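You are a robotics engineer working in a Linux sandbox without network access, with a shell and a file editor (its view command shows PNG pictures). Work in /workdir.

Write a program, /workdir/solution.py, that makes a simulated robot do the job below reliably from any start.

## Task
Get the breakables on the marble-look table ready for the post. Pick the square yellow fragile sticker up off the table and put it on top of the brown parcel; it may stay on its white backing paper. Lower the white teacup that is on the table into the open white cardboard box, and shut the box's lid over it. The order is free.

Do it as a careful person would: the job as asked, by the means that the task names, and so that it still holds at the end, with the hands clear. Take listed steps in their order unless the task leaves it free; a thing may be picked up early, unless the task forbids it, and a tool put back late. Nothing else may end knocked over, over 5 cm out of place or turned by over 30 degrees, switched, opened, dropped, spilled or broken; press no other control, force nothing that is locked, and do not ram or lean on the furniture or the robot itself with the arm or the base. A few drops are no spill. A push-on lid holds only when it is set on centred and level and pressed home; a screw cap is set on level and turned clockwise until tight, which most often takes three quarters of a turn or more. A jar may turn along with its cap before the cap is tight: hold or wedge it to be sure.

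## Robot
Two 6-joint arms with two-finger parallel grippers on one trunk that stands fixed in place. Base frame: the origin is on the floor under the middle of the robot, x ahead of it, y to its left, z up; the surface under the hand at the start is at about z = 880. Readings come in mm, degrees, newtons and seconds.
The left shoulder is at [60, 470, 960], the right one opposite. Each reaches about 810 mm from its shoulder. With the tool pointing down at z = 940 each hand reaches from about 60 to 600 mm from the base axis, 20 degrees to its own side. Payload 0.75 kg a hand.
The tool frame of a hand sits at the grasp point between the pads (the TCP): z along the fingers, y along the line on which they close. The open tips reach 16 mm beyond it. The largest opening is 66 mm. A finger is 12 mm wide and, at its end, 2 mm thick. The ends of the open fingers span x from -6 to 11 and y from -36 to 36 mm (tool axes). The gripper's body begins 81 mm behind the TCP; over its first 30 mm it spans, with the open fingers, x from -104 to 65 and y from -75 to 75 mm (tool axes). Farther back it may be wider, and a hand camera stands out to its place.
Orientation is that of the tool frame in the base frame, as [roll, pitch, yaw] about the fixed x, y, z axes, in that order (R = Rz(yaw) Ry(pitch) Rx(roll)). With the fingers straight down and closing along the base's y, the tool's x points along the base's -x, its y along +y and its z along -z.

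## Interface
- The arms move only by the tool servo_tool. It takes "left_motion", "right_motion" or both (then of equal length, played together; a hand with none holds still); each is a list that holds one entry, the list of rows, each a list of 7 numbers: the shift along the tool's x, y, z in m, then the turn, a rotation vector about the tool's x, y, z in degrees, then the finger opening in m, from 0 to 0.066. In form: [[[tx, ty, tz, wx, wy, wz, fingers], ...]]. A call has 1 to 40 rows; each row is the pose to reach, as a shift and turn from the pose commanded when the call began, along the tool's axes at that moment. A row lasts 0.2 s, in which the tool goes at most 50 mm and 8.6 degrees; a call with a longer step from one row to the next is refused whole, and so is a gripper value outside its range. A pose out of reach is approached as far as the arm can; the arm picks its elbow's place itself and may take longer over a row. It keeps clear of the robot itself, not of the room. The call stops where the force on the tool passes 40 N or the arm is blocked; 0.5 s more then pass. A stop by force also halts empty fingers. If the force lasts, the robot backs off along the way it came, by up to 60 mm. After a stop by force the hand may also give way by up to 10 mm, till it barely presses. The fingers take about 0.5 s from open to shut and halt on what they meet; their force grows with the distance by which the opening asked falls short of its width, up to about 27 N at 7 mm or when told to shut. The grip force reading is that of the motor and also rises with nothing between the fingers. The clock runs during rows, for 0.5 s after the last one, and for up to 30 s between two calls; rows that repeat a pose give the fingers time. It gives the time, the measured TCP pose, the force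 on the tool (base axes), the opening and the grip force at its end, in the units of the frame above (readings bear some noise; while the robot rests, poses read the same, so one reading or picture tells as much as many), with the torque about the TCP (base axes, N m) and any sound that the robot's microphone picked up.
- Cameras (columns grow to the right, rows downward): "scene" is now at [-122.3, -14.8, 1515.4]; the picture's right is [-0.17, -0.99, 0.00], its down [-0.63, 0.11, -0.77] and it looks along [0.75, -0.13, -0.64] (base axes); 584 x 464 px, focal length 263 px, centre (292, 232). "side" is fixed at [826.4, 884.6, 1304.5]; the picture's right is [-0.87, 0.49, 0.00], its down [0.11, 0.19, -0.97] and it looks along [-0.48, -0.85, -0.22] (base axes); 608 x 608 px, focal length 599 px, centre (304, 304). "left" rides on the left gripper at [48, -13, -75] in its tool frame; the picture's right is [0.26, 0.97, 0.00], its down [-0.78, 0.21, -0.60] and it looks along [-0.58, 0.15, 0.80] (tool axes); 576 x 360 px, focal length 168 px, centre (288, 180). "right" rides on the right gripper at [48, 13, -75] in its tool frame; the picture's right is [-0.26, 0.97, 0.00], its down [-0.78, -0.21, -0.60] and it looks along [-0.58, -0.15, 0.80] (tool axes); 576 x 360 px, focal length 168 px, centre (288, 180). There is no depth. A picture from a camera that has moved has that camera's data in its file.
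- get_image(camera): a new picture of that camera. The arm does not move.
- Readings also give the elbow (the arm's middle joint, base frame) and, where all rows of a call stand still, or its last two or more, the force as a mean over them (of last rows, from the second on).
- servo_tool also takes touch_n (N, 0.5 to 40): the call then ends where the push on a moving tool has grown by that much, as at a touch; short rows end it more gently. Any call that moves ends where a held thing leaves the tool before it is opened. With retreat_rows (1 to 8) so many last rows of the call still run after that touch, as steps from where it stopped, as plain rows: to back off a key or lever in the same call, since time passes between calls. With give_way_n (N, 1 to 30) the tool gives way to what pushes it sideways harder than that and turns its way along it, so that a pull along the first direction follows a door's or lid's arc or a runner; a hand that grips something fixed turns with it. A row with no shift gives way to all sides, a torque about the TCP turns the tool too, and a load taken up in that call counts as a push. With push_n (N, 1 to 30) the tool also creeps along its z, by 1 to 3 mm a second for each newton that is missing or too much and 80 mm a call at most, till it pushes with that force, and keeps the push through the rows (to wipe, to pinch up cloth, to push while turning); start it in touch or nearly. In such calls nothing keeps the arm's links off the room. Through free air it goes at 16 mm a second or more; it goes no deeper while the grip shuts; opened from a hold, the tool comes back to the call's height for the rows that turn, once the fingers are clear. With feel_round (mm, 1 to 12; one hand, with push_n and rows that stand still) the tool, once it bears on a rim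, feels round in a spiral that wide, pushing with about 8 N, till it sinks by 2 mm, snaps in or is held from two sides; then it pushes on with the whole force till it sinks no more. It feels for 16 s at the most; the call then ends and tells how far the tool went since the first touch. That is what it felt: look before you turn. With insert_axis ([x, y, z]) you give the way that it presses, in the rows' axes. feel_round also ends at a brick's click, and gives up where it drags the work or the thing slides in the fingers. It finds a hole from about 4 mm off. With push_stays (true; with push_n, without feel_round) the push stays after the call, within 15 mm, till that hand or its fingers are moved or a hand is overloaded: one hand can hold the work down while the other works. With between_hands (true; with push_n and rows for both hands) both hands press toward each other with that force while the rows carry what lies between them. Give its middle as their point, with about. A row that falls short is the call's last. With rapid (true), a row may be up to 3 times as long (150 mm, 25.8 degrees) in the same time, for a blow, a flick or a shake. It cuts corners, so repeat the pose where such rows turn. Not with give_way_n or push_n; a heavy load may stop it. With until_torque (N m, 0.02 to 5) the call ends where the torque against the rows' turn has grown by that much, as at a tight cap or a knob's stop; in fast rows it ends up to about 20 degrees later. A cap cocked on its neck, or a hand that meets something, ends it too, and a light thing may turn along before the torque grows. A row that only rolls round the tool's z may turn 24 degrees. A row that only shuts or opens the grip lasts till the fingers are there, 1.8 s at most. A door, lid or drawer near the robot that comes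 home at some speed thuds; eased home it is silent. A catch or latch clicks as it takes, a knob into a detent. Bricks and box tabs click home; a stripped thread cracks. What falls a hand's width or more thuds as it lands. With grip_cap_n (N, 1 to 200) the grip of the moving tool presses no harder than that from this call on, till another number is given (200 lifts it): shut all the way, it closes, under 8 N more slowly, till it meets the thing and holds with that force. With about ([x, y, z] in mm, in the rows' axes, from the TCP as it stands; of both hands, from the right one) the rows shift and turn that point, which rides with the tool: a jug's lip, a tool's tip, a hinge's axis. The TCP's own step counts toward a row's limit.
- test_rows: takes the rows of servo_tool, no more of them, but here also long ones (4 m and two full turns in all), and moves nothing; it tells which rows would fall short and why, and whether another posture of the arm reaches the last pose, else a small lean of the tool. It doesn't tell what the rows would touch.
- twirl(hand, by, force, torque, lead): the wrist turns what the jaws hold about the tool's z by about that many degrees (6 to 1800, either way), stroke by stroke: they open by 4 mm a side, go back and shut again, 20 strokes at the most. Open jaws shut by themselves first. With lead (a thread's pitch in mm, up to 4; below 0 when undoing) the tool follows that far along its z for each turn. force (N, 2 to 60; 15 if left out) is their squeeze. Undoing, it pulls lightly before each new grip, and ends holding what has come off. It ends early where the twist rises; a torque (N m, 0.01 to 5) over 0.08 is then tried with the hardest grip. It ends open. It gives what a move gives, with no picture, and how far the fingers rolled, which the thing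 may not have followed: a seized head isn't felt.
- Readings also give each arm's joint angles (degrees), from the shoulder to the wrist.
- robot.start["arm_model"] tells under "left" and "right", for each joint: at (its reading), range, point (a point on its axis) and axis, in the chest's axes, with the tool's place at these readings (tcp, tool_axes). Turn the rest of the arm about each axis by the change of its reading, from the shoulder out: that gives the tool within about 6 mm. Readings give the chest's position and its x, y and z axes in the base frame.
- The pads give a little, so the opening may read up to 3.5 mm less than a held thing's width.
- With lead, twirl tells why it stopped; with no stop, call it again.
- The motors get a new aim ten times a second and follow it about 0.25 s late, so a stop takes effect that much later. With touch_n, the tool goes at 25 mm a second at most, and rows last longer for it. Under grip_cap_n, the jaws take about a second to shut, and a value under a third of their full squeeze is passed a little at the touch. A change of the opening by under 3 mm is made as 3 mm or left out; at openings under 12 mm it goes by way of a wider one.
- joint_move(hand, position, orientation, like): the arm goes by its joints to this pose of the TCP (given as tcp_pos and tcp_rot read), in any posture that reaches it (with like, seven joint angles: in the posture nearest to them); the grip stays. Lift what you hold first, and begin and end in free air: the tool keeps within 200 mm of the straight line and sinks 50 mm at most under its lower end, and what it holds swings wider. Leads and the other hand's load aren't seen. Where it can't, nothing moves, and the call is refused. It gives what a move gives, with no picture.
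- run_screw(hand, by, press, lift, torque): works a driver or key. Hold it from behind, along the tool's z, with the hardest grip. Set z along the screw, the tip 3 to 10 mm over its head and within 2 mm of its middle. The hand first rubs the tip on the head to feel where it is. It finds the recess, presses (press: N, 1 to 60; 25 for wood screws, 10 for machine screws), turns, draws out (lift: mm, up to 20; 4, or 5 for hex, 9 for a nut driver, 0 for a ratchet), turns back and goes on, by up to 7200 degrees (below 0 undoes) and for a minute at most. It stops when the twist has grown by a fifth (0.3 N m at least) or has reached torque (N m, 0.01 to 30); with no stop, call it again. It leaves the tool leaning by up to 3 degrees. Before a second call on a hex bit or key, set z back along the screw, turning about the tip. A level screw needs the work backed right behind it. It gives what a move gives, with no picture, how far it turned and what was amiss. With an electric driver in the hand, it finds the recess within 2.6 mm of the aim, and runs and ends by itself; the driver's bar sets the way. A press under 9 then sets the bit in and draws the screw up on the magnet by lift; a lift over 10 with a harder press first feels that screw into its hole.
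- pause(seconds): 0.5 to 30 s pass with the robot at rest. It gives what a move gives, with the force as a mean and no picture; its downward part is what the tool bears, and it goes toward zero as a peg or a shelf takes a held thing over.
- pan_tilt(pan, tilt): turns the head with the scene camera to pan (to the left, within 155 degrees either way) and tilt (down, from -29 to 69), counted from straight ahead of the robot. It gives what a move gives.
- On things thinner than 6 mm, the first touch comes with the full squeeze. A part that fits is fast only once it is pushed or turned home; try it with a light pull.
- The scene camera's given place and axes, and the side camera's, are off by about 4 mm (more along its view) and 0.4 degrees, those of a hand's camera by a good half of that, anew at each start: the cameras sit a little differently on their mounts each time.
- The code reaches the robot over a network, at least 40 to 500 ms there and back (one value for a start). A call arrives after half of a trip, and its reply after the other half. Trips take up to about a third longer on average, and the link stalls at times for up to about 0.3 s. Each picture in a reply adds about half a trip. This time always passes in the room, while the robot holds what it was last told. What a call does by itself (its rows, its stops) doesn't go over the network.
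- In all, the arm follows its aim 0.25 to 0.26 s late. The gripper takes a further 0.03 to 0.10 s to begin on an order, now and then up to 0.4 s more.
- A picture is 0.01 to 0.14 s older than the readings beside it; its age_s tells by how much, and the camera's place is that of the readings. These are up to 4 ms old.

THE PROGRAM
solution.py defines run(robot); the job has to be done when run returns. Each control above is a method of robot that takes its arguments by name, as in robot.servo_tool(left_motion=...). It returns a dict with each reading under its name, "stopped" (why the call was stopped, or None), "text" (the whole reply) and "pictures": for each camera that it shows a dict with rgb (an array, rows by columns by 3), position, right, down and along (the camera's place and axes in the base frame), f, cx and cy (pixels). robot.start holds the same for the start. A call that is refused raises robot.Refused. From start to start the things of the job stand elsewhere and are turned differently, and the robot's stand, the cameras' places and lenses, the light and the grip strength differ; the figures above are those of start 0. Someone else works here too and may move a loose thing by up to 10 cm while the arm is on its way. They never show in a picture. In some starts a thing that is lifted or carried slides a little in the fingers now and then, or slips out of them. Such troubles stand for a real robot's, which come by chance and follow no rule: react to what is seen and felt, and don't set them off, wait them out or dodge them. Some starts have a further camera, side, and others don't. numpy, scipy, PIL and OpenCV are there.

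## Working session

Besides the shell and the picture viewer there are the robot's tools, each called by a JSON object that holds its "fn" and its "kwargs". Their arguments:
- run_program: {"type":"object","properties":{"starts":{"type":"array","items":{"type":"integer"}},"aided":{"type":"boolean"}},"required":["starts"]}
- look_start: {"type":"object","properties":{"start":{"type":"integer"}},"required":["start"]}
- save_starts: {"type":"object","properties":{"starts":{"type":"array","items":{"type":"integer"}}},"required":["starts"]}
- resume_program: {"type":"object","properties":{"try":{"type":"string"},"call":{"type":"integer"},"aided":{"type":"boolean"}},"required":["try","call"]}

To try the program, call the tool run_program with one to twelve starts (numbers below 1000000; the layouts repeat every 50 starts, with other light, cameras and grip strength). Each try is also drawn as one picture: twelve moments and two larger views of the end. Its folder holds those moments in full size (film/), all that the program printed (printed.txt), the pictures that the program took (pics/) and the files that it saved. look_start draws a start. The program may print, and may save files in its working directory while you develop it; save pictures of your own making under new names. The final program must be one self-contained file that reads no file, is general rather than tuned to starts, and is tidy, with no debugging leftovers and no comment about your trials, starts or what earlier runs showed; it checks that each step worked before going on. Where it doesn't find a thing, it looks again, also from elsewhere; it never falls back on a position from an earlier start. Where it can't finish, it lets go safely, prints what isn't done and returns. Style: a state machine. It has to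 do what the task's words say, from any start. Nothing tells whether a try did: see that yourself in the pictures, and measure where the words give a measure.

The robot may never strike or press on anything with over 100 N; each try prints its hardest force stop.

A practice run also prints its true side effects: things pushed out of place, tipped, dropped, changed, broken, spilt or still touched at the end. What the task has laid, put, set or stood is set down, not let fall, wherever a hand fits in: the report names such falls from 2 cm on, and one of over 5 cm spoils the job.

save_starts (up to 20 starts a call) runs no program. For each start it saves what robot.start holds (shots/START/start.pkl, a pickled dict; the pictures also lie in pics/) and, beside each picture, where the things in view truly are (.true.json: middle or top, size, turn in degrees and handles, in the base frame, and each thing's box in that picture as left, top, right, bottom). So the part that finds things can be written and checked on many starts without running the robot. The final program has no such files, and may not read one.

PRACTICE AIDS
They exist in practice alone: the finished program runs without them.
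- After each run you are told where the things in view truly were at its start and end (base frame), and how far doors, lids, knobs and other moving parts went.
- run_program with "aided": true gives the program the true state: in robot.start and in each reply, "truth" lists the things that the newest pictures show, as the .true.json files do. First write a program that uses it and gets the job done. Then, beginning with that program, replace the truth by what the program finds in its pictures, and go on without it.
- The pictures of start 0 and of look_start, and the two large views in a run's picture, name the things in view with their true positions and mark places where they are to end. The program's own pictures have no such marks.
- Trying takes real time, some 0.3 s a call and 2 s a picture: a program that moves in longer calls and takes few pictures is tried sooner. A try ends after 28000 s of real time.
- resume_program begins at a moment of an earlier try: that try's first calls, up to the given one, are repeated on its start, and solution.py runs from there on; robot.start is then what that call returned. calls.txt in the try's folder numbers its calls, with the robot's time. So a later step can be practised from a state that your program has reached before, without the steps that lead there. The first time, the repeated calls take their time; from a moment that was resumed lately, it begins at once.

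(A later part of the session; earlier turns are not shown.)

```bash
cd /workdir; cat src/plan.py
```

```text
# ---------------------------------------------------------------- planning

def best_index(merit, complaint):
    if not len(merit) or not np.isfinite(merit.max()):
        raise Setback(complaint)
    return merit.argmax()


def judge_poses(arm, poses, opening, obstacles, **options):
    """Least joint room and least clearance along rows of poses (position, axes), per candidate."""
    room = np.min([arm.solve(*pose)[1] for pose in poses], axis=0)
    gap = np.full(len(room), -np.inf)
    within = room > 0
    gap[within] = np.min([arm.clearance(arm.solve(position[within], axes[within])[0], opening, obstacles, **options)
                          for position, axes in poses], axis=0) if within.any() else 0
    return room, gap


def plan_look(arm, world, thing, distance, tried):
    """Joint angles from which the hand's camera sees the thing well, and otherwise than from those tried."""
    centre = on_table(thing.place, thing.spots.mean(0) + thing.lift * UP)
    lean, tilt, roll, stretch, aside = combinations(np.arange(-60, 61, 30), (0, 15, 30, 45), np.arange(-180, 180, 30),
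                                                    (1, 1.25), (-0.6, 0.6) if world.held else (0,))
    axes = leaning(bearing(centre - arm.shoulder) + lean, tilt, roll)
    sight_line = unit(np.array([-0.2, 0, 1]) + aside[:, None] * [0, 1, 0])
    position = centre - apply(axes, arm.eye + distance * stretch[:, None] * sight_line)
    room, gap = judge_poses(arm, [(position, axes)], 66, world.obstacles())
    q = arm.solve(position, axes)[0]
    merit = np.minimum(gap, 50) + np.minimum(room, 10) - 0.3 * tilt - 30 * stretch - 0.1 * abs(q - arm.joints).max(1)
    for other_position, other_axes in map(arm.pose, tried):
        spin = np.linalg.norm(to_vector(other_axes.T @ axes), axis=1)
        merit -= 0.4 * np.maximum(90 - spin, 0) + 0.2 * np.maximum(90 - np.linalg.norm(position - other_position, axis=1), 0)
    merit[gap < 15] = -np.inf
    view = View(arm.robot.start["pictures"][arm.side], arm)
    view.cover(*arm.spheres(view.reading + arm.offset, arm.width if world.held else 66))
    view.free = cv2.erode(view.free, np.ones((25, 25)), borderValue=0)
    for i in np.argsort(-merit)[:120]:
        eye = position[i] + axes[i] @ arm.eye
        points = on_table(thing.place, thing.edges(in_frame(thing.place, eye))[:, 0] + thing.lift * UP)
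        seen = view.shows(points, q[i] - view.reading - arm.offset)
        for solid in world.obstacles(thing):
            seen &= ~solid.hides(eye, points)
        merit[i] += 1000 + 70 * seen.mean() - 60 * thing.awkward(in_frame(thing.place, eye))
    return q[best_index(merit, "no place to look at the %s from" % thing.name)]


CUP_OPENING, CUP_RELEASE, CUP_HOVER, CUP_CARRY = 30.0, 16.0, 62.0, 105.0
CUP_SPHERES = np.array([(*(radius - size) * heading(angle) + z * UP, size) for angle in range(0, 360, 30)
                        for radius, z, size in ((43, 52, 14), (39, 26, 16))] + [(0, 0, 22, 22), (58, 0, 44, 11), (55, 0, 28, 10)])


class Grip:
    """A pinch of the cup's wall, at an angle from the handle; its members may hold many candidates."""

    def __init__(self, *members):
        angle, self.tilt, roll = self.members = np.broadcast_arrays(*members)
        self.axes = turn("z", angle) @ turn("y", 3) @ leaning(90, self.tilt, roll)
        self.position = (CUP_RADIUS - 2.2) * heading(angle) + CUP_HEIGHT * UP + apply(self.axes, 25 * UP - TIP)

    def pick(self, index):
        return Grip(*(member[index] for member in self.members))

    def upright(self, place, height):
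        """The tool's pose with the cup upright and its foot at that height over the place."""
        spin = turn("z", place[..., 2])
        return place * [1, 1, 0] + (TABLE + height) * UP + apply(spin, self.position), spin @ self.axes

    def pose(self, arm, place, height):
        """The same, but with the cup leaning on its foot where the reach is short."""
        return arm.leaned(*self.upright(place, height), place * [1, 1, 0] + (TABLE + height) * UP)

    def load(self):
        """Spheres that cover the cup, in the tool's frame."""
        centres = (CUP_SPHERES[:, :3] - self.position[..., None, :]) @ self.axes
        return np.concatenate([centres, 0 * centres[..., :1] + CUP_SPHERES[:, 3:]], -1)


def plan_setting_down(arm, world, grips):
    """For each grip, the best spot for the cup in the box's frame, and its merit."""
    box, obstacles = world.box, world.obstacles(world.cup)
    spots = np.column_stack(combinations((0, -9, 9, -18, 18), (0, -5, -9), np.arange(0, 360, 15)))
    spots = spots[abs(wrap(spots[:, 2], 180)) <= 60]
    places = np.array([box.inside(spot) for spot in spots])
    grip, spot = combinations(np.arange(len(grips.tilt)), np.arange(len(spots)))
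    merit, gap = np.zeros(len(grip)), np.full(len(grip), 30.0)
    for height, most_lean in ((0, 15), (CUP_CARRY / 2, 25), (CUP_CARRY, 35)):
        live = np.flatnonzero(gap > 0)
        held = grips.pick(grip[live])
        position, axes = held.pose(arm, places[spot[live]], WALL + height)
        lean = np.degrees(np.arccos(np.clip((axes[:, 2] * held.axes[:, 2]).sum(1), -1, 1)))
        room, hand_gap = judge_poses(arm, [(position, axes)], CUP_RELEASE, obstacles, loaded=False)
        centres = position[:, None] + held.load()[..., :3] @ np.swapaxes(axes, 1, 2)
        cup_gap = np.min([(solid.distance(centres) - CUP_SPHERES[:, 3]).min(1) for solid in box.obstacles()], axis=0)
        gap[live] = np.where(lean < most_lean, np.min([gap[live], hand_gap, cup_gap], axis=0), -np.inf)
        merit[live] += 0.13 * np.minimum(room, 8) + 0.03 * np.clip(hand_gap, 0, 30) - 2 * lean / most_lean
    merit = np.where(gap > 0, merit + gap, -np.inf).reshape(-1, len(spots))
    return spots[merit.argmax(1)], merit.max(1)


def plan_cup_grip(arm, world):
    """A grip that takes the cup where it stands and can also set it down in the box."""
    grips = Grip(*combinations(np.arange(60, 301, 20), (0, -12, 12, -24, 24, -36, 36), (0, 180)))
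    poses = [grips.upright(world.cup.place, height) for height in (0, CUP_HOVER)]
    room, gap = judge_poses(arm, poses, CUP_OPENING, world.obstacles(world.cup))
    merit = 0.3 * np.minimum(gap, 35) + 0.4 * np.minimum(room, 10) - 0.12 * abs(grips.tilt)
    merit -= 0.008 * abs(arm.solve(*poses[0])[0] - arm.joints).max(1)
    usable = np.flatnonzero(gap > 5)
    if not len(usable):
        raise Setback("no room to take the cup")
    merit = merit[usable] + plan_setting_down(arm, world, grips.pick(usable))[1]
    return grips.pick(usable[best_index(merit, "no grip brings the cup into the box")])


class Stroke:
    """A push on the back of the lid with a fixed turn of the tool; its members may hold many candidates.

    Either the shut fingers push, or one of the open fingers while the other passes under the lid.
    """

    LEAD, BACK_OFF, OVERHANG = 11.0, 55.0, 28.0

    def __init__(self, box, axes, spot, side):
        self.box, self.axes, self.spot, self.side = box, axes, spot, side
        self.opening = 66.0 * abs(side)
        mirrors = [side] if side else [1, -1]
        self.pushers = np.vstack([FINGER_SPHERES * [1, m, 1, 1] for m in mirrors]) - [*TIP, 0]
        self.tip = TIP + [0, side * self.opening / 2, 0]

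    def pick(self, index):
        return Stroke(self.box, self.axes[index], self.spot[index], self.side)

    def standoff(self, angle):
        """How far the tip is off the lid's back when some part of the pushing fingers touches it."""
        lid_axes = turn("z", self.box.place[2]) @ turn("x", -angle) * [1, -1, 1]
        centres = self.spot[..., None, :] + self.pushers[:, :3] @ np.swapaxes(self.axes, -1, -2) @ lid_axes
        beyond = np.maximum(abs(centres[..., :2] - [0, LID_LENGTH / 2]) - [BOX[0] / 2, LID_LENGTH / 2], 0)
        reach = self.pushers[:, 3] ** 2 - (beyond ** 2).sum(-1)
        return np.where(reach > 0, np.sqrt(abs(reach)) - centres[..., 2], 0).max(-1) + WALL - 1

    def pose(self, angle, back=0.0, touching=None):
        """The tool's pose at that angle of the lid, drawn back along the fingers."""
        spot = self.spot + self.standoff(angle if touching is None else touching)[..., None] * UP
        return on_table(self.box.place, on_lid(angle, spot)) - apply(self.axes, self.tip + back * UP), self.axes

    def clear_of(self, angle, back=0.0):
        return self.pose(angle + self.LEAD, back, angle)


def judge_strokes(arm, world, strokes, start, end):
    """The best of the strokes that turn the lid from start to end, and its merit."""
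    box = world.box
    fixed = world.obstacles(box) + [wall.placed(box.place) for wall in box.walls()]
    pushing = [(angle, None) for angle in np.linspace(end, start, int((start - end) / 16) + 2)]
    stages = pushing[-1:] + pushing[:-1] + [(angle, back) for angle in (start, end) for back in (0, 28, Stroke.BACK_OFF)]
    gap, merit, last = np.full(len(strokes.axes), 24.0), np.zeros(len(strokes.axes)), None
    for angle, back in stages:
        q, room = arm.solve(*(strokes.pose(angle) if back is None else strokes.clear_of(angle, back)))
        keep = (room > 3) & (strokes.standoff(angle) < Stroke.OVERHANG)
        strokes, q, room, gap, merit = strokes.pick(keep), q[keep], room[keep], gap[keep], merit[keep]
        if not len(q):
            return None, -np.inf
        centres, radii = arm.spheres(q, strokes.opening)
        idle = ~np.isin(np.arange(len(radii)) // len(FINGER_SPHERES), {0: (0, 1), 1: 0, -1: 1}[strokes.side])
        to_lid = np.min([part.placed(box.place).distance(centres) for part in box.lid_parts(angle)], axis=0) - radii
        to_rest = np.min([solid.distance(centres) for solid in fixed] + [centres[..., 2] - TABLE], axis=0) - radii
        gap = np.minimum(gap, np.minimum(to_lid, to_rest)[:, idle].min(1))
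        if back is not None:
            gap = np.minimum(gap, to_lid.min(1) + 6)
        merit += (0.3 * np.minimum(room, 12) - 0.15 * strokes.standoff(angle)) / len(stages)
        keep = np.argsort(-gap - merit * len(stages))[:1500]
        keep = keep[gap[keep] > 5]
        strokes, gap, merit = strokes.pick(keep), gap[keep], merit[keep]
    if not len(gap):
        return None, -np.inf
    merit += gap - 0.03 * abs(strokes.spot[:, 0]) - 3 * (1 + strokes.axes[:, 2, 2])
    return strokes.pick(merit.argmax()), merit.max()


def plan_stroke(arms, world):
    """An arm (rather the first), its stroke, and the lid's angle after it: 0 if one stroke does that well."""
    box, options = world.box, []
    middle, rim = [(0, 118, 0), (45, 118, 0), (-45, 118, 0)], [(u, v, 0) for u in (64, -64) for v in (118, 90, 65)]
    for end, sides, spots, fine in ((0, [0], middle, 30), (45, [0, 1, -1], middle + rim, 15), (70, [0, 1, -1], rim, 15)):
        azimuth, tilt, roll, spot = combinations(np.arange(0, 360, fine), np.arange(10, 71, 12), np.arange(0, 360, fine),
                                                 np.arange(len(spots)))
        for arm, side in itertools.product(arms, sides):
            if end == 0 or end < box.lid - 15:
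                strokes = Stroke(box, leaning(azimuth, tilt, roll), np.array(spots, float)[spot], side)
                stroke, merit = judge_strokes(arm, world, strokes, box.lid, end)
                options.append((merit - end / 20 - 3 * arms.index(arm), arm, stroke, end))
        best = max(options, key=lambda option: option[0])
        if best[0] > 18:
            break
    if not best[2]:
        raise Setback("no way to push the lid")
    return best[1:]



class Pinch:
    """A pinch of a raised corner of the sticker, one finger under it; its members may hold many candidates.

    The fingers come in skewed from the diagonal, tilted toward the sheet and banked to the side.
    """

    OPENING, BITE, RUN_UP, HOVER, CARRY, LEAD = 34.0, 53.0, 36.0, 55.0, 140.0, -35.0

    def __init__(self, *members):
        self.corner, self.skew, self.roll, self.tilt, self.bank = self.members = np.broadcast_arrays(*members)

    def pick(self, index):
        return Pinch(*(member[index] for member in self.members))

    def pose(self, place, height, back=0.0, opening=0.0, tilt=None):
        """The tool's pose with the lower fingertip at that height, drawn back from its spot on the sheet."""
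        azimuth = place[..., 2] + self.corner + 180 + self.skew
        axes = turn("z", azimuth) @ turn("x", self.bank) @ leaning(0, self.tilt if tilt is None else tilt, self.roll)
        tip = place * [1, 1, 0] + self.BITE * heading(place[..., 2] + self.corner) - back * heading(azimuth)
        to_middle = axes[..., 1] * np.sign(self.roll)[..., None] * opening / 2
        return tip + (TABLE + height) * UP + to_middle - apply(axes, TIP), axes

    def load(self):
        """Spheres that cover the hanging sheet, in the tool's frame."""
        inward = turn("y", self.skew * np.sign(self.roll)) @ UP
        return np.array([(*TIP + along * inward, radius) for along, radius in ((20, 25), (55, 55), (95, 32))])


def plan_laying(arm, world, held, middle, top):
    """How best to lay the held sticker at that place and height: its turned place, the pinch there, and the merit."""
    spin, tilt, bank = combinations(np.arange(0, 360, 15), (45, 35), (0, -12, 12, -24, 24))
    places, pinches = middle + np.outer(spin, UP), Pinch(held.corner, held.skew, held.roll, tilt, bank)
    steps = [(Pinch.CARRY, Pinch.LEAD), (3, 0), (3, 6, 25, 20), (3, 12, 25, -5), (45, 53, 66, -5)]
    poses = [pinches.pose(places, top + height, *step) for height, *step in steps]
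    room, gap = judge_poses(arm, poses, 66, world.obstacles(world.parcel if top else None), loaded=False)
    swing = abs(np.diff([arm.solve(*pose)[0] for pose in poses], axis=0)).max((0, 2))
    merit = 0.3 * np.minimum(gap, 30) + np.minimum(room, 10) - 0.12 * abs(wrap(spin - 45, 90)) - 0.05 * swing
    merit = np.where(gap > 10, merit + 0.2 * tilt - 0.25 * abs(bank), -np.inf)
    return places[merit.argmax()], pinches.pick(merit.argmax()), merit.max()


class Slide:
    """A way to slide the sticker to a goal, with the shut fingertips pressed on its middle."""

    def __init__(self, arms, world, goal):
        self.start, self.goal, self.lift = world.sticker.place, goal, world.sticker.lift
        azimuth, tilt, roll = combinations(np.arange(0, 360, 15), (0, 12, 24, 36, 48), (0, 90, 180, 270))
        self.axes, options = leaning(azimuth, tilt, roll), []
        poses = [self.pose(share, height) for share in (0, 0.5, 1) for height in (0, Pinch.HOVER)]
        for arm in arms:
            room, gap = judge_poses(arm, poses, 0, world.obstacles(world.parcel if self.lift else None))
            merit = 0.4 * np.minimum(gap, 25) + 0.6 * np.minimum(room, 10) - 0.08 * tilt - 2 * (roll % 180 > 0)
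            merit = np.where(gap > 10, merit - 0.008 * abs(arm.solve(*poses[0])[0] - arm.joints).max(1), -np.inf)
            options.append((merit.max() - 3 * arms.index(arm), arm, self.axes[merit.argmax()]))
        self.merit, self.arm, self.axes = max(options, key=lambda option: option[0])

    def pose(self, share, height):
        place = self.start + share * (self.goal - self.start)
        axes = turn("z", place[2]) @ self.axes
        return on_table(place, (self.lift + height) * UP) - apply(axes, TIP), axes


def sliding_places(world):
    """Places to which the sticker could be slid over the table, its own among them, and what that costs."""
    start, steps = world.sticker.place, np.arange(-175, 176, 25)
    changes = np.column_stack(combinations(steps, steps, (0, -20, 20, -40, 40)))
    cost = 0.04 * np.hypot(changes[:, 0], changes[:, 1]) + 0.15 * abs(changes[:, 2]) + 7 * changes.any(1)
    way = (start + np.linspace(0, 1, 6)[:, None, None] * changes) * [1, 1, 0] + (TABLE + 5) * UP
    gap = np.min([solid.distance(way) for solid in world.obstacles(world.sticker)], axis=0)
    usable = (gap >= np.minimum(gap[0], 85)).all(0) & (way[-1, :, 0] >= min(start[0], 340))
    return start + changes[usable], cost[usable]


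def plan_pinch(arms, world):
    """An arm, a pinch that can also lay the sticker on the parcel, and the slide that it needs first, if any."""
    places, cost = sliding_places(world)
    kinds = Pinch(*combinations((0, 180), (0, -15, 15, -30, 30), (90, -90)), 45, 0)
    place, kind = combinations(np.arange(len(places)), np.arange(len(kinds.roll)))
    pinches, options = kinds.pick(kind), []
    steps = [(2, 0), (2, Pinch.RUN_UP), (Pinch.HOVER, Pinch.RUN_UP), (70, 0)]
    poses = [pinches.pose(places[place], *step, Pinch.OPENING) for step in steps]
    for arm in arms:
        laying = np.array([plan_laying(arm, world, kinds.pick(i), world.parcel.place, PARCEL[2])[2]
                           for i in range(len(kinds.roll))])
        room, gap = judge_poses(arm, poses, Pinch.OPENING, world.obstacles(), floor=TABLE - 20)
        margin = np.where(cost[place] > 0, 0.25 * np.minimum(gap - 45, 0) + 0.3 * np.minimum(room - 20, 0), 0)
        merit = 0.6 * np.minimum(gap, 22) + 0.6 * np.minimum(room, 10) - 0.12 * abs(pinches.skew) + margin
        merit = np.where(gap > 12, merit + 0.6 * laying[kind] - cost[place], -np.inf).reshape(len(places), -1)
        options += [(row.max() - arms.index(arm), arm, i, kinds.pick(row.argmax())) for i, row in enumerate(merit)]
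    best = -np.inf, None
    for merit, arm, i, pinch in sorted(options, key=lambda option: -option[0])[:200]:
        if merit > best[0]:
            slide = Slide(sorted(arms, key=lambda other: other is not arm), world, places[i]) if cost[i] else None
            merit += min(slide.merit - 10, 0) if slide else 0
            best = max(best, (merit, (arm, pinch, slide)), key=lambda option: option[0])
    if not best[1]:
        raise Setback("no way to pinch the sticker")
    return best[1]
```

```bash
cd /workdir; cat src/vision.py src/world.py
```

```text
# ---------------------------------------------------------------- vision

def camera_pose(picture):
    axes = np.column_stack([picture["right"], picture["down"], picture["along"]])
    return np.array(picture["position"], float), Rotation.from_matrix(axes).as_matrix()


def sample(image, pixels, order=1):
    return map_coordinates(image, [pixels[..., 1], pixels[..., 0]], order=order)


def edge_field(channels):
    """Per pixel, a complex number: twice the direction across the edge, and a strength up to 1."""
    total = 0
    for channel in channels:
        slope = cv2.Sobel(channel, cv2.CV_32F, 1, 0) + 1j * cv2.Sobel(channel, cv2.CV_32F, 0, 1)
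        total = total + (slope / (np.median(np.abs(slope)) + 1e-3)) ** 2
    return total / (cv2.dilate(np.abs(total), np.ones((5, 5))) + 8)


def evidence(field, pixels, normal, reach):
    """How strongly edges of the right direction respond at these distances across the edgels."""
    across = np.stack([normal.real, normal.imag], -1)
    found = sample(field, pixels[:, None] + reach[:, None] * across[:, None])
    return np.maximum(2.5 * (found * np.conj(normal[:, None]) ** 2).real - 1.5 * np.abs(found), 0)


class View:
    """A picture, where its camera was, and which of its pixels the robot itself does not cover."""

    def __init__(self, picture, holder=None):
        self.holder = holder
        self.focal, self.middle = picture["f"], np.array([picture["cx"], picture["cy"]]) - 0.5
        self.fixed_pose = camera_pose(picture)
        self.reading = holder.reading_at(*self.fixed_pose) if holder else None
        rgb = cv2.GaussianBlur(picture["rgb"].astype(np.float32), (0, 0), 0.6)
        rgb /= np.median(rgb[rgb[..., 2] >= np.percentile(rgb[..., 2], 65)], axis=0)
        red, blue, self.grey = rgb[..., 0], rgb[..., 2], rgb.mean(2)
        self.warmth = (red - blue) / (red + blue + 0.15)
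        self.fields = {"all": edge_field([self.grey, cv2.GaussianBlur(red - blue, (0, 0), 0.7)]),
                       "warm": edge_field([np.clip(self.warmth, 0.1, 0.7) + self.warmth / 8])}
        self.free = np.ones_like(self.grey)

    def pose(self, change=0):
        """Position and axes of the camera; `change` is added to the joint offsets of the arm that holds it."""
        if not self.holder:
            return self.fixed_pose
        position, axes = self.holder.pose(self.reading + self.holder.offset + change)
        return position + axes @ self.holder.eye, axes @ self.holder.eye_axes

    def cover(self, centres, radii):
        """Mark the pixels in front of which these spheres stand."""
        height, width = self.grey.shape
        rows, columns = np.mgrid[1:height:3, 1:width:3]
        rays = unit(np.dstack([columns - self.middle[0], rows - self.middle[1], np.full(rows.shape, self.focal)]))
        covered = np.zeros(rows.shape, bool)
        for centre, radius in zip(self.relative(centres), radii):
            if centre @ centre > radius ** 2:
                covered |= rays @ centre > np.sqrt(centre @ centre - radius ** 2)
        self.free *= cv2.resize((~covered).astype(np.float32), (width, height)) > 0.9

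    def relative(self, points, change=0):
        position, axes = self.pose(change)
        return (points - position) @ axes

    def pixels(self, relative):
        return relative[..., :2] / np.maximum(relative[..., 2:], 1e-3) * self.focal + self.middle

    def project(self, relative_edgels):
        """Pixels of the edgels, and their normals in the picture as complex numbers."""
        pixels = self.pixels(relative_edgels)
        step = pixels[..., 1, :] - pixels[..., 0, :]
        normal = step[..., 1] - 1j * step[..., 0]
        return pixels[..., 0, :], normal / (np.abs(normal) + 1e-9)

    def shows(self, points, change=0):
        return sample(self.free, self.pixels(self.relative(points, change)), 0) > 0

    def align(self, channel, model, x, prior, widths, weight=30):
        """Move the unknowns x until model's edgels lie on the picture's edges, searching ever less widely.

        prior is the information matrix of x about 0, and the edgels count as at most `weight`
        independent measurements. Returns x and its information matrix.
        """
        field = self.fields[channel] * self.free
        for width in np.repeat(widths, 3):
            pixels, normal = self.project(model(x))
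            reach = np.arange(-2.5 * width - 1, 2.5 * width + 1.01, 0.5)
            weights = evidence(field, pixels, normal, reach) ** 2 * np.exp(-0.5 * (reach / width) ** 2)
            mass = weights.sum(1) + 1e-9
            miss = 1.3 * weights @ reach / mass
            trust = mass / (mass + 0.3) / (0.6 + 0.5 * width) ** 2 * min(weight / len(mass), 1)
            moved = np.array([self.pixels(model(x + nudge)[:, 0]) - pixels for nudge in np.eye(len(x)) * 0.05])
            slopes = (moved[..., 0] * normal.real + moved[..., 1] * normal.imag) / 0.05
            information = slopes * trust @ slopes.T + prior
            x = x + np.linalg.solve(information, slopes * trust @ miss - prior @ x)
        return x, information

    def support(self, channel, relative_edgels):
        """Per edgel, from 0 to 1, whether the picture has an edge there."""
        pixels, normal = self.project(relative_edgels)
        found = evidence(self.fields[channel], pixels, normal, np.array([-1.0, 0.0, 1.0]))
        return np.minimum(2 * found.max(1), 1)

    def colour(self, thing):
        """1 where a pixel has the thing's colour, 0 where it has not, and in between where it is covered."""
        right = (self.warmth > thing.warmth[0]) & (self.warmth < thing.warmth[1]) & (self.grey > 0.18)
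        return np.where(self.free > 0, right, 0.5).astype(np.float32)


class Sighting:
    """A thing's model fitted to one view. A hand's camera also yields a change of its arm's offsets.

    The fit starts at `start`, and `doubt` is its prior's covariance about `guess` and the present offsets.
    """

    def __init__(self, view, thing, others, doubt, guess, start=None):
        self.view, self.thing, self.others, self.guess = view, thing, others, np.array(guess, float)
        self.moved = guess is not thing.place
        self.prior = self.information = np.linalg.inv(doubt)
        self.x = np.zeros(len(doubt))
        if start is not None:
            self.x[:3] = *(start - guess)[:2], wrap(start[2] - guess[2], thing.period)

    @property
    def place(self):
        return self.guess + self.x[:3]

    @property
    def change(self):
        return self.x[3:] if len(self.x) > 3 else 0

    def relative(self, points, x=None):
        x = self.x if x is None else x
        return self.view.relative(on_table(self.guess + x[:3], points + self.thing.lift * UP), x[3:] if len(x) > 3 else 0)

    def visible(self, edges):
        """Those of the edges that nothing hides, and their share of all."""
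        eye = self.view.pose(self.change)[0]
        edgels = edges(in_frame(self.place, eye - self.thing.lift * UP))
        points = on_table(self.place, edgels[:, 0] + self.thing.lift * UP)
        seen = self.view.shows(points, self.change)
        for obstacle in self.others:
            seen &= ~obstacle.hides(eye, points)
        return edgels[seen], seen.mean()

    def fit(self, *stages):
        for widths in stages:
            edgels = self.visible(self.thing.edges)[0]
            if len(edgels) > 8:
                self.x, self.information = self.view.align(
                    self.thing.channel, lambda x: self.relative(edgels, x), self.x, self.prior, widths, self.thing.weight)
        edgels, self.share = self.visible(self.thing.edges)
        coloured = sample(self.view.colour(self.thing), self.view.pixels(self.relative(self.thing.spots)), 0)
        support = self.view.support(self.thing.channel, self.relative(edgels))
        surprise = 0.008 * self.x @ self.prior @ self.x
        self.score = support.sum() / (len(support) + 2) * min(0.55 + 1.1 * self.share, 1) * min(0.55 + coloured.mean(), 1)
        self.score -= surprise
        self.gain = (support - 0.45 - surprise).sum()
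        return self


def guesses(view, thing, reach, count=8):
    """The places at which the thing's edges and colour fit best: within reach of its last one, or anywhere."""
    (low, high), yaws = WORK_AREA, np.arange(0, thing.period, thing.yaw_step)
    if reach:
        low, high = thing.place[:2] - reach, thing.place[:2] + reach
        yaws = yaws[abs(wrap(yaws - thing.place[2], thing.period)) < 30]
    eye, axes = view.pose()
    distance = np.linalg.norm(on_table([*(low + high) / 2, 0]) - eye)
    step = 5.0 if thing.period == 1 else 7.0
    field = view.fields[thing.channel] * view.free
    field = gaussian_filter(field, 0.5 * step * view.focal / distance).astype(np.complex64)
    colour = view.colour(thing)
    half = max(int(distance / 9 / step), 5)
    patch = step * np.arange(-half, half + 1)
    shifts = np.column_stack(combinations(patch, patch, 0))
    size = np.array(colour.shape[::-1]) - 1

    def spread_out(relative):
        pixels = view.pixels((relative + (shifts @ axes)[:, None]).astype(np.float32))
        columns, rows = np.clip(pixels + 0.5, 0, size).astype(int).T
        return rows.T, columns.T

    found = []
    centres = [np.arange(a + patch[-1], b + patch[-1], len(patch) * step) for a, b in zip(low, high)]
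    for x, y, yaw in zip(*combinations(*centres, yaws)):
        place = np.array([x, y, yaw])
        coloured = colour[spread_out(view.relative(on_table(place, thing.spots + thing.lift * UP)))].mean(1)
        if coloured.max() > 0.3:
            edgels = thing.edges(in_frame(place, eye - thing.lift * UP)) + thing.lift * UP
            relative = view.relative(on_table(place, edgels[::max(len(edgels) // 40, 1)]))
            score = (field[spread_out(relative[:, 0])] @ np.conj(view.project(relative)[1]) ** 2).real
            score *= np.minimum(coloured + 0.2, 1) / len(relative)
            found += [(score[i], *(place + shifts[i])) for i in np.argsort(-score)[:12]]
    best = []
    for _, *place in sorted(found, reverse=True):
        if all(np.hypot(*(place - b)[:2]) > 18 or abs(wrap(place[2] - b[2], thing.period)) > 15 for b in best):
            best.append(np.array(place))
            if len(best) == count:
                break
    return best


def apart(thing, place, other):
    """How far two places of a thing differ, in mm at its rim."""
    return np.hypot(*(place - other)[:2]) + abs(wrap(place[2] - other[2], thing.period)) * 1.2


class World:
    """The things on the table, and the looking that keeps their places up to date.

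    The places and the arms' joint offsets share one covariance, `doubt`, as in a Kalman filter.
    """

    SURE, LIKELY = 0.72, 0.58
    OFFSET_SPREAD = np.array([0.7, 1.2, 1.5, 2.5, 2.0, 2.5])

    def __init__(self, robot, arms):
        self.robot, self.arms = robot, arms
        self.things = [Parcel(), Box(), Tape(), Cup(), Sticker()]
        self.parcel, self.box, self.tape, self.cup, self.sticker = self.things
        self.held = None
        self.slots = dict(zip(self.things + arms, np.split(np.arange(27), [3, 6, 9, 12, 15, 21])))
        self.doubt = np.eye(27)
        for arm in arms:
            self.forget_offset(arm)
            self.calibrate_eye(arm)

    def set_doubt(self, item, spread):
        slots = self.slots[item]
        self.doubt[slots] = self.doubt[:, slots] = 0
        self.doubt[slots, slots] = spread ** 2

    def forget_offset(self, arm):
        arm.offset = np.zeros(6)
        self.set_doubt(arm, self.OFFSET_SPREAD)

    def put(self, thing, place, spread=10):
        thing.place, thing.lost = np.array(place, float), False
        self.set_doubt(thing, spread * thing.looseness)

    def calibrate_eye(self, arm):
        """Find where the camera truly sits on the hand, from the outline of the fingers."""
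        view = View(self.robot.start["pictures"][arm.side], arm)
        finger = polyline(FINGER_OUTLINE + [0, arm.width / 2, 0], 3)
        edgels = np.concatenate([finger, finger * [1, -1, 1]]) - arm.eye
        shift = view.align("all", lambda x: (edgels - x) @ arm.eye_axes, np.zeros(3), np.eye(3) / 9, (8, 4, 2, 1))[0]
        if view.support("all", (edgels - shift) @ arm.eye_axes).mean() > self.SURE:
            arm.eye = arm.eye + shift

    def obstacles(self, *without):
        return [solid for thing in self.things if thing not in without + (self.held,) for solid in thing.obstacles()]

    def view(self, arm=None):
        camera = arm.side if arm else "scene"
        view = View(self.robot.get_image(camera=camera)["pictures"][camera], arm)
        for each in self.arms:
            centres, radii = each.spheres(each.joints, each.width)
            view.cover(centres, radii + (1.5 if each is arm else 7))
        return view

    def sighting(self, view, thing, elsewhere=None, start=None):
        """An unfitted sighting of the thing at its known place, or elsewhere."""
        slots = np.r_[self.slots[thing], self.slots.get(view.holder, np.arange(0))]
        doubt = self.doubt[np.ix_(slots, slots)]
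        if elsewhere is not None or not view.holder:
            doubt = block_diag(np.diag(20 * thing.looseness) ** 2, doubt[3:, 3:])
        return Sighting(view, thing, self.obstacles(thing), doubt, thing.place if elsewhere is None else elsewhere, start)

    def sight(self, view, thing, keen=False, anywhere=False):
        """The thing in this view: where it was, else near there, else anywhere. None if it is not seen."""
        sightings, searches = [], [(None, self.SURE)]
        if thing.place is not None:
            sightings.append(self.sighting(view, thing).fit((6, 3), (1.5, 1)))
            if sightings[0].share < 0.3 and not (keen or thing.lost):
                return None
            searches = [(30, 0.88)] * keen + [(130, self.SURE)] + searches * anywhere
        for reach, enough in searches:
            for guess in guesses(view, thing, reach) if not sightings or sightings[0].score < enough else ():
                near = view.holder and thing.place is not None and apart(thing, thing.place, guess) < 45
                trials = [self.sighting(view, thing, guess)] + ([self.sighting(view, thing, start=guess)] if near else [])
                sightings += [trial.fit((4, 2) if view.holder else (2,), (1,)) for trial in trials]
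            sightings.sort(key=lambda sighting: 0.06 * sighting.moved - sighting.score)
        return sightings[0] if sightings and sightings[0].score > self.LIKELY else None

    def absorb(self, sighting):
        """Take in what a hand's camera saw; that also corrects all that was measured with the same arm."""
        if sighting.moved:
            self.put(sighting.thing, sighting.guess, 20)
        gain = self.doubt[:, np.r_[self.slots[sighting.thing], self.slots[sighting.view.holder]]] @ sighting.prior
        self.doubt -= gain @ (np.linalg.inv(sighting.prior) - np.linalg.inv(sighting.information)) @ gain.T
        change = gain @ sighting.x
        for thing in self.things:
            if thing.place is not None:
                thing.place = thing.place + change[self.slots[thing]]
        for arm in self.arms:
            arm.offset = arm.offset + change[self.slots[arm]]

    def boxed(self, place):
        return (abs(in_frame(self.box.place, on_table(place))[:2]) < BOX[:2] / 2 - CUP_RADIUS + 10).all()

    def on_parcel(self, place):
        return not self.parcel.lost and (abs(in_frame(self.parcel.place, on_table(place))[:2]) < PARCEL[:2] / 2).all()

    def survey(self, arm=None):
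        """Look over the whole table, which is too rough to notice small shifts. Returns the things seen."""
        view, seen = self.view(arm), []
        for thing in self.things:
            lift = thing.lift
            for thing.lift in [lift] + [PARCEL[2] - lift] * (thing is self.sticker and thing.lost):
                sighting = None if thing is self.held else self.sight(view, thing, anywhere=True)
                if sighting and (not thing.lift or self.on_parcel(sighting.place)):
                    if thing.lost or apart(thing, thing.place, sighting.place) > 35:
                        self.put(thing, sighting.place)
                    seen.append(thing)
                    break
            else:
                thing.lift = lift
        return seen

    def inspect(self, arm, target, gauging=False):
        """Look closely at the target and what stands round it. Returns the target's sighting, or None."""
        view = self.view(arm)
        for item, drift in [(arm, 0.4)] + [(thing, 1.5 * thing.looseness) for thing in self.things]:
            self.doubt[self.slots[item], self.slots[item]] += drift ** 2
        if gauging and target is self.box and target.touched:
            self.gauge_lid(view)
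        if gauging and target is self.sticker and not target.lift:
            self.gauge_curl(view)
        sighting = self.sight(view, target, keen=True)
        if not sighting or (sighting.share < 0.5 and not sighting.moved):
            return sighting
        self.absorb(sighting)
        for thing in self.things:
            if thing not in (target, self.held) and not thing.lost and np.hypot(*(thing.place - target.place)[:2]) < 330:
                other = self.sight(view, thing)
                if other and other.score > 0.78 and other.share > 0.5:
                    self.absorb(other)
        return self.sighting(view, target)

    def gauge_lid(self, view):
        """Turn the model's lid to the angle that fits the view best."""
        box, expected, rough, gains = self.box, self.box.lid, [], {}
        for box.lid in np.arange(0, 106, 15):
            rough.append(self.sight(view, box))
        best = max(filter(None, rough), key=lambda sighting: sighting.gain, default=None)
        start = best and best.x
        for box.lid in np.arange(0.0, 116.0, 3.0) if best else ():
            best.x = start
            gains[box.lid] = best.fit((3,), (1.5, 1)).gain - abs(box.lid - expected) / 20
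        box.lid = max(gains, key=gains.get, default=expected)

    def gauge_curl(self, view):
        """Turn the sticker's model so that its raised corners are the ones that the view shows raised."""
        sticker, scores = self.sticker, []
        places = sticker.place, sticker.place + 90 * UP
        for sticker.place in places:
            sighting = self.sight(view, sticker, keen=True)
            scores.append(sighting.score if sighting else 0)
        sticker.place = places[int(scores[1] > scores[0] + 0.02)]

    def handle_votes(self, sighting, yaws):
        """For each direction, how well the view shows both flanks and the tip of the cup's handle there."""
        votes = []
        for sighting.guess[2] in yaws:
            relative = sighting.relative(sighting.visible(self.cup.handle_edges)[0])
            normal, support = sighting.view.project(relative)[1], sighting.view.support("all", relative)
            part = np.digitize(np.angle(normal * np.conj(normal.sum()), deg=True), (-45, 45))
            shares = np.bincount(part, support, 3) / (np.bincount(part, minlength=3) + 1)
            votes.append(np.cbrt(np.prod(shares + 0.1)))
        return maximum_filter(votes, 3, mode="wrap") + 0.1 * np.array(votes)
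```

```bash
cd /workdir; cat brief.sh lg.sh t17.py; ls runs/022_start24 runs/022_start24/pics | head -70; ./lg.sh runs/022_start24 "state: take_cup" 220 | head -70
```

```text
#!/bin/bash
# brief.sh RUN : states, setbacks and key numbers per start
for f in /workdir/runs/$1_*/log.txt; do echo "== $(basename $(dirname $f))"; grep -E "^(state|setback|set down|pressed|lid gauged|touch|stroke|pinch|the )|stopped in" $f | sed -E 's/state: //; s/array//g; s/(\.[0-9])[0-9]+/\1/g; s/ +/ /g; s/.*stopped in row [0-9]+/STOP/; s/\. / /g; s/[()]//g' | cut -c1-${2:-70} | tr '\n' ';'; echo; done
#!/bin/bash
# lg.sh run [from-pattern] [width]
sed -n "/${2:-eyes}/,\$p" /workdir/runs/$1/log.txt | sed -E 's/ +/ /g; s/\[ /[/g; s/\. / /g; s/\.\]/]/g; s/ ?c=\[[^]]*\]//; s/score //; s/share //; s/ [0-9.]+s$//' | cut -c1-${3:-170}
from devlib import *
for s in map(int,sys.argv[1:]) if sys.argv[1:] else range(40):
    W,arms,d,T=world_of(s); arm=arms[1]; t0=time.time()
    try:
        g=plan_cup_grip(arm,W); (spot,),(m,)=plan_setting_down(arm,W,g.pick(None)); o=f"{np.array(g.members)} {spot} m {m:.0f}"
    except Setback as e: o=e
    print(s,o,'%.0fs'%(time.time()-t0),end=' | ')
runs/022_start24:
calls.txt
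film
film.png
log.txt
pics
printed.txt
solution.py

runs/022_start24/pics:
000_left.json
000_left.png
000_right.json
000_right.png
000_scene.json
000_scene.png
000_side.json
000_side.png
004_scene.json
004_scene.png
007_right.json
007_right.png
009_right.json
009_right.png
012_right.json
012_right.png
014_right.json
014_right.png
025_side.json
025_side.png
028_right.json
028_right.png
029_scene.json
029_scene.png
033_side.json
033_side.png
037_side.json
037_side.png
055_right.json
055_right.png
059_right.json
059_right.png
060_scene.json
060_scene.png
065_side.json
065_side.png
068_side.json
068_side.png
094_side.json
094_side.png
097_side.json
097_side.png
101_scene.json
101_scene.png
103_left.json
103_left.png
106_left.json
106_left.png
108_left.json
108_left.png
117_side.json
117_side.png
120_side.json
120_side.png
123_left.json
123_left.png
126_left.json
126_left.png
128_left.json
128_left.pngsed: can't read /workdir/runs/runs/022_start24/log.txt: No such file or directory
```

```bash
cd /workdir; ./lg.sh 022_start24 "state: take_cup" 230 | head -64
```

```text
state: take_cup
 [r t: 28.2] n=6 p=[363.4 -232.1 997.1] q=[39 9 94 -1 64 21] F=[12.5 10.8 3.2] w=30.0 
 sight right cup [345.9 -196 88 ] 0.90 0.85 err [0.6 -8 0 ] chg [-0 0 -0.1 0 0 -0 ]
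 sight right box NONE [449 38.9 91.7]
 [r t: 30.4] n=4 p=[363.3 -234.2 976.1] q=[39 10 98 -2 59 22] F=[2.8 0.5 7.1] w=30.0 
 sight right cup [345.8 -196.1 88 ] 0.84 0.79 err [0.5 -8.1 0 ] chg [0 0 -0 0 0 -0]
 sight right box NONE [449 38.9 91.7]
 [r t: 32.3] n=2 p=[362.9 -234 965.7] q=[39 11 99 -2 58 22] F=[1.2 0.5 5.4] w=30.0 
 [r t: 33.8] n=3 p=[362.8 -233.9 953.5] q=[39 12 100 -2 56 22] F=[1.8 1.7 7.6] w=30.0 
 [r t: 35.2] n=3 p=[362.6 -234 944.1] q=[39 13 101 -2 55 22] F=[2.7 2.4 7.4] w=30.0 
 [r t: 36.6] n=3 p=[362.7 -234 938.8] q=[39 13 101 -2 54 22] F=[2.2 2.3 8.5] w=30.0 
 [r t: 38.1] n=3 p=[363.2 -233.9 935.4] q=[39 13 102 -2 53 22] F=[1.8 2.3 8.1] w=30.0 
 [r t: 39.5] n=3 p=[363.8 -233.4 932.7] q=[39 14 102 -2 52 22] F=[2.3 2.8 7.6] w=30.0 
 [r t: 41.3] n=4 p=[363.4 -233.2 932.4] q=[39 14 102 -2 52 22] F=[-0.6 -0.1 7.4] w=4.3 
 [r t: 43.6] n=7 p=[360.8 -236.3 955.5] q=[39 12 99 -2 58 22] F=[-0.6 -0.2 -13 ] w=3.6 
 TRUTH y=84 t=6 | c=[449,39,917] y=92 t=0 | lid 105.0
state: lower_cup
 [r t: 53.1] n=36 p=[479.5 5.3 1065.4] q=[47 52 21 6 75 -7] F=[11.8 11.6 3.1] w=2.9 
 sight right box NONE [449 38.9 91.7]
 sight scene parcel [328.7 363 17.1] 0.85 1.00 err [4.7 -8 -0.9] chg 0
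 sight scene box [450.3 28.5 91.7] 0.91 0.81 err [1.3 -10.5 -0 ] chg 0
 sight scene tape NONE None
 sight scene sticker [502.1 209.5 136.3] 0.84 1.00 err [2.1 -10.5 -1.1] chg 0
 [r t: 56.5] n=5 p=[476.4 7.2 1032.4] q=[47 54 22 6 76 -6] F=[9.5 6.9 16.7] w=2.9 
 [r t: 57.5] n=1 p=[477.6 7.7 1032.2] q=[47 54 23 6 75 -6] F=[13.2 10.9 20.2] w=2.9 
 [r t: 58.5] n=1 p=[476.3 7.6 1031.6] q=[47 54 23 6 75 -6] F=[-11.6 -15.4 2.6] w=2.9 
 TRUTH y=127 t=19 | c=[449,40,918] y=92 t=0 | lid 104.3
 [r t: 60.4] n=3 p=[477.1 8.5 1031.7] q=[47 54 23 6 75 -6] F=[-16.5 -21.5 6 ] w=2.9 
 [r t: 61.8] n=3 p=[477.8 8.8 1031.5] q=[47 55 22 6 75 -5] F=[-19.8 -25.8 9.2] w=2.9 
set down at 95.77956503117991
 TRUTH y=127 t=19 | c=[449,41,917] y=92 t=0 | lid 103.9
setback: the cup met something on its way down
state: recover
 [r t: 63.3] n=1 p=[477.1 8.3 1031.3] q=[47 55 21 6 76 -5] F=[-14.8 -18.7 -3.4] w=2.9 
 [r t: 65.0] n=4 p=[470.9 0.6 1038.8] q=[47 54 21 6 79 -5] F=[23.8 25.7 6.8] w=2.9 
state: lower_cup
 [r t: 66.2] n=2 p=[474.6 7.3 1058.8] q=[47 52 22 6 75 -6] F=[23 23.5 7.6] w=2.9 
 [r t: 67.7] n=46 p=[474.6 9.1 1065.5] q=[47 52 22 6 74 -7] F=[6.1 7.2 4.8] w=2.9 ['stops so far: 1, the hardest at 40 N', 'stopped in row 2 (right hand): the force on the tool passed its limit at 40 N (the readings are from after
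setback: the right arm met something on its way
state: recover
 [r t: 68.8] n=1 p=[474 10.1 1058.8] q=[47 51 24 6 73 -7] F=[20.6 23.1 9.6] w=2.9 ['stops so far: 1, the hardest at 40 N']
 [r t: 70.2] n=4 p=[472.4 10.2 1071.2] q=[47 50 25 7 72 -7] F=[-10.8 -10.6 -6.2] w=2.9 ['stops so far: 2, the hardest at 40 N', 'stopped in row 3 (right hand): the force on the tool passed its limit at 40 N (the readings are from 
state: lower_cup
 [r t: 71.4] n=1 p=[474.8 6.8 1067.4] q=[47 50 25 7 73 -7] F=[-7.5 -7.9 -3.7] w=2.9 ['stops so far: 2, the hardest at 40 N']
 [r t: 74.4] n=45 p=[523.7 11.5 1152.3] q=[43 47 24 13 55 -16] F=[4.2 3.9 3.5] w=2.4 ['stops so far: 3, the hardest at 40 N', 'stopped in row 9 (right hand): the force on the tool passed its limit at 40 N (the readings are from af
setback: the right arm met something on its way
state: recover
 [r t: 75.8] n=1 p=[522.8 13.6 1143.4] q=[43 47 26 14 54 -17] F=[0 -0.3 -0.9] w=2.4 ['stops so far: 4, the hardest at 40 N', 'stopped in row 1 (right hand): the force on the tool passed its limit at 40 N (the readings are from aft
 [r t: 77.2] n=4 p=[517.7 10.3 1162.3] q=[43 45 27 15 53 -17] F=[-10.7 -10.1 -6.9] w=2.4 ['stops so far: 5, the hardest at 40 N', 'stopped in row 3 (right hand): the force on the tool passed its limit at 40 N (the readings are fro
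state: lower_cup
 [r t: 79.3] n=6 p=[472.3 3.4 1062.4] q=[47 50 25 7 74 -7] F=[-19.8 -23.3 -13.7] w=2.4 ['stops so far: 5, the hardest at 40 N']
 [r t: 90.2] n=41 p=[482.4 -107.5 1054.4] q=[37 50 22 11 97 -163] F=[-18.5 -14.5 -10.2] w=2.4 ['stops so far: 5, the hardest at 40 N']
 sight right box [452.4 34.6 92.8] 0.87 0.76 err [3.4 -7.4 1.1] chg [-0.4 0.1 -0.1 0.5 -0.1 -0.9]
 sight right sticker [498.8 213.1 138 ] 0.94 0.73 err [-1.2 -6.9 0.7] chg [0 0 -0 0.1 -0 -0.1]
state: lower_cup
 [r t: 101.2] n=41 p=[472.2 6.4 1057.3] q=[47 51 24 6 74 -6] F=[-11.8 -13.7 -7.4] w=2.4 ['stops so far: 5, the hardest at 40 N']
 sight right box [455.9 39.7 91.2] 0.64 0.30 err [6.9 -2.2 -0.5] chg [0.7 -0.2 0.1 -0.4 -0.8 1.2]
 sight scene parcel [328.7 363 17 ] 0.85 1.00 err [4.7 -8 -1 ] chg 0
 sight scene box [451.2 32.3 91.9] 0.91 0.76 err [2.2 -9.6 0.1] chg 0
 sight scene tape NONE None
 sight scene sticker [502.1 209.5 136.3] 0.84 1.00 err [2.1 -10.5 -1 ] chg 0
 [r t: 104.4] n=4 p=[475.8 12.5 1033.1] q=[47 55 22 6 75 -6] F=[-22.7 -24.7 -10.5] w=2.4 ['stops so far: 5, the hardest at 40 N']
 [r t: 105.6] n=1 p=[477.2 13.1 1032.7] q=[47 55 22 6 74 -6] F=[12.5 12.2 17.4] w=2.4 ['stops so far: 5, the hardest at 40 N']
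 [r t: 106.7] n=1 p=[476.5 11.7 1031.9] q=[47 55 22 6 75 -5] F=[-16.4 -18.1 -4 ] w=2.4 ['stops so far: 5, the hardest at 40 N']
```

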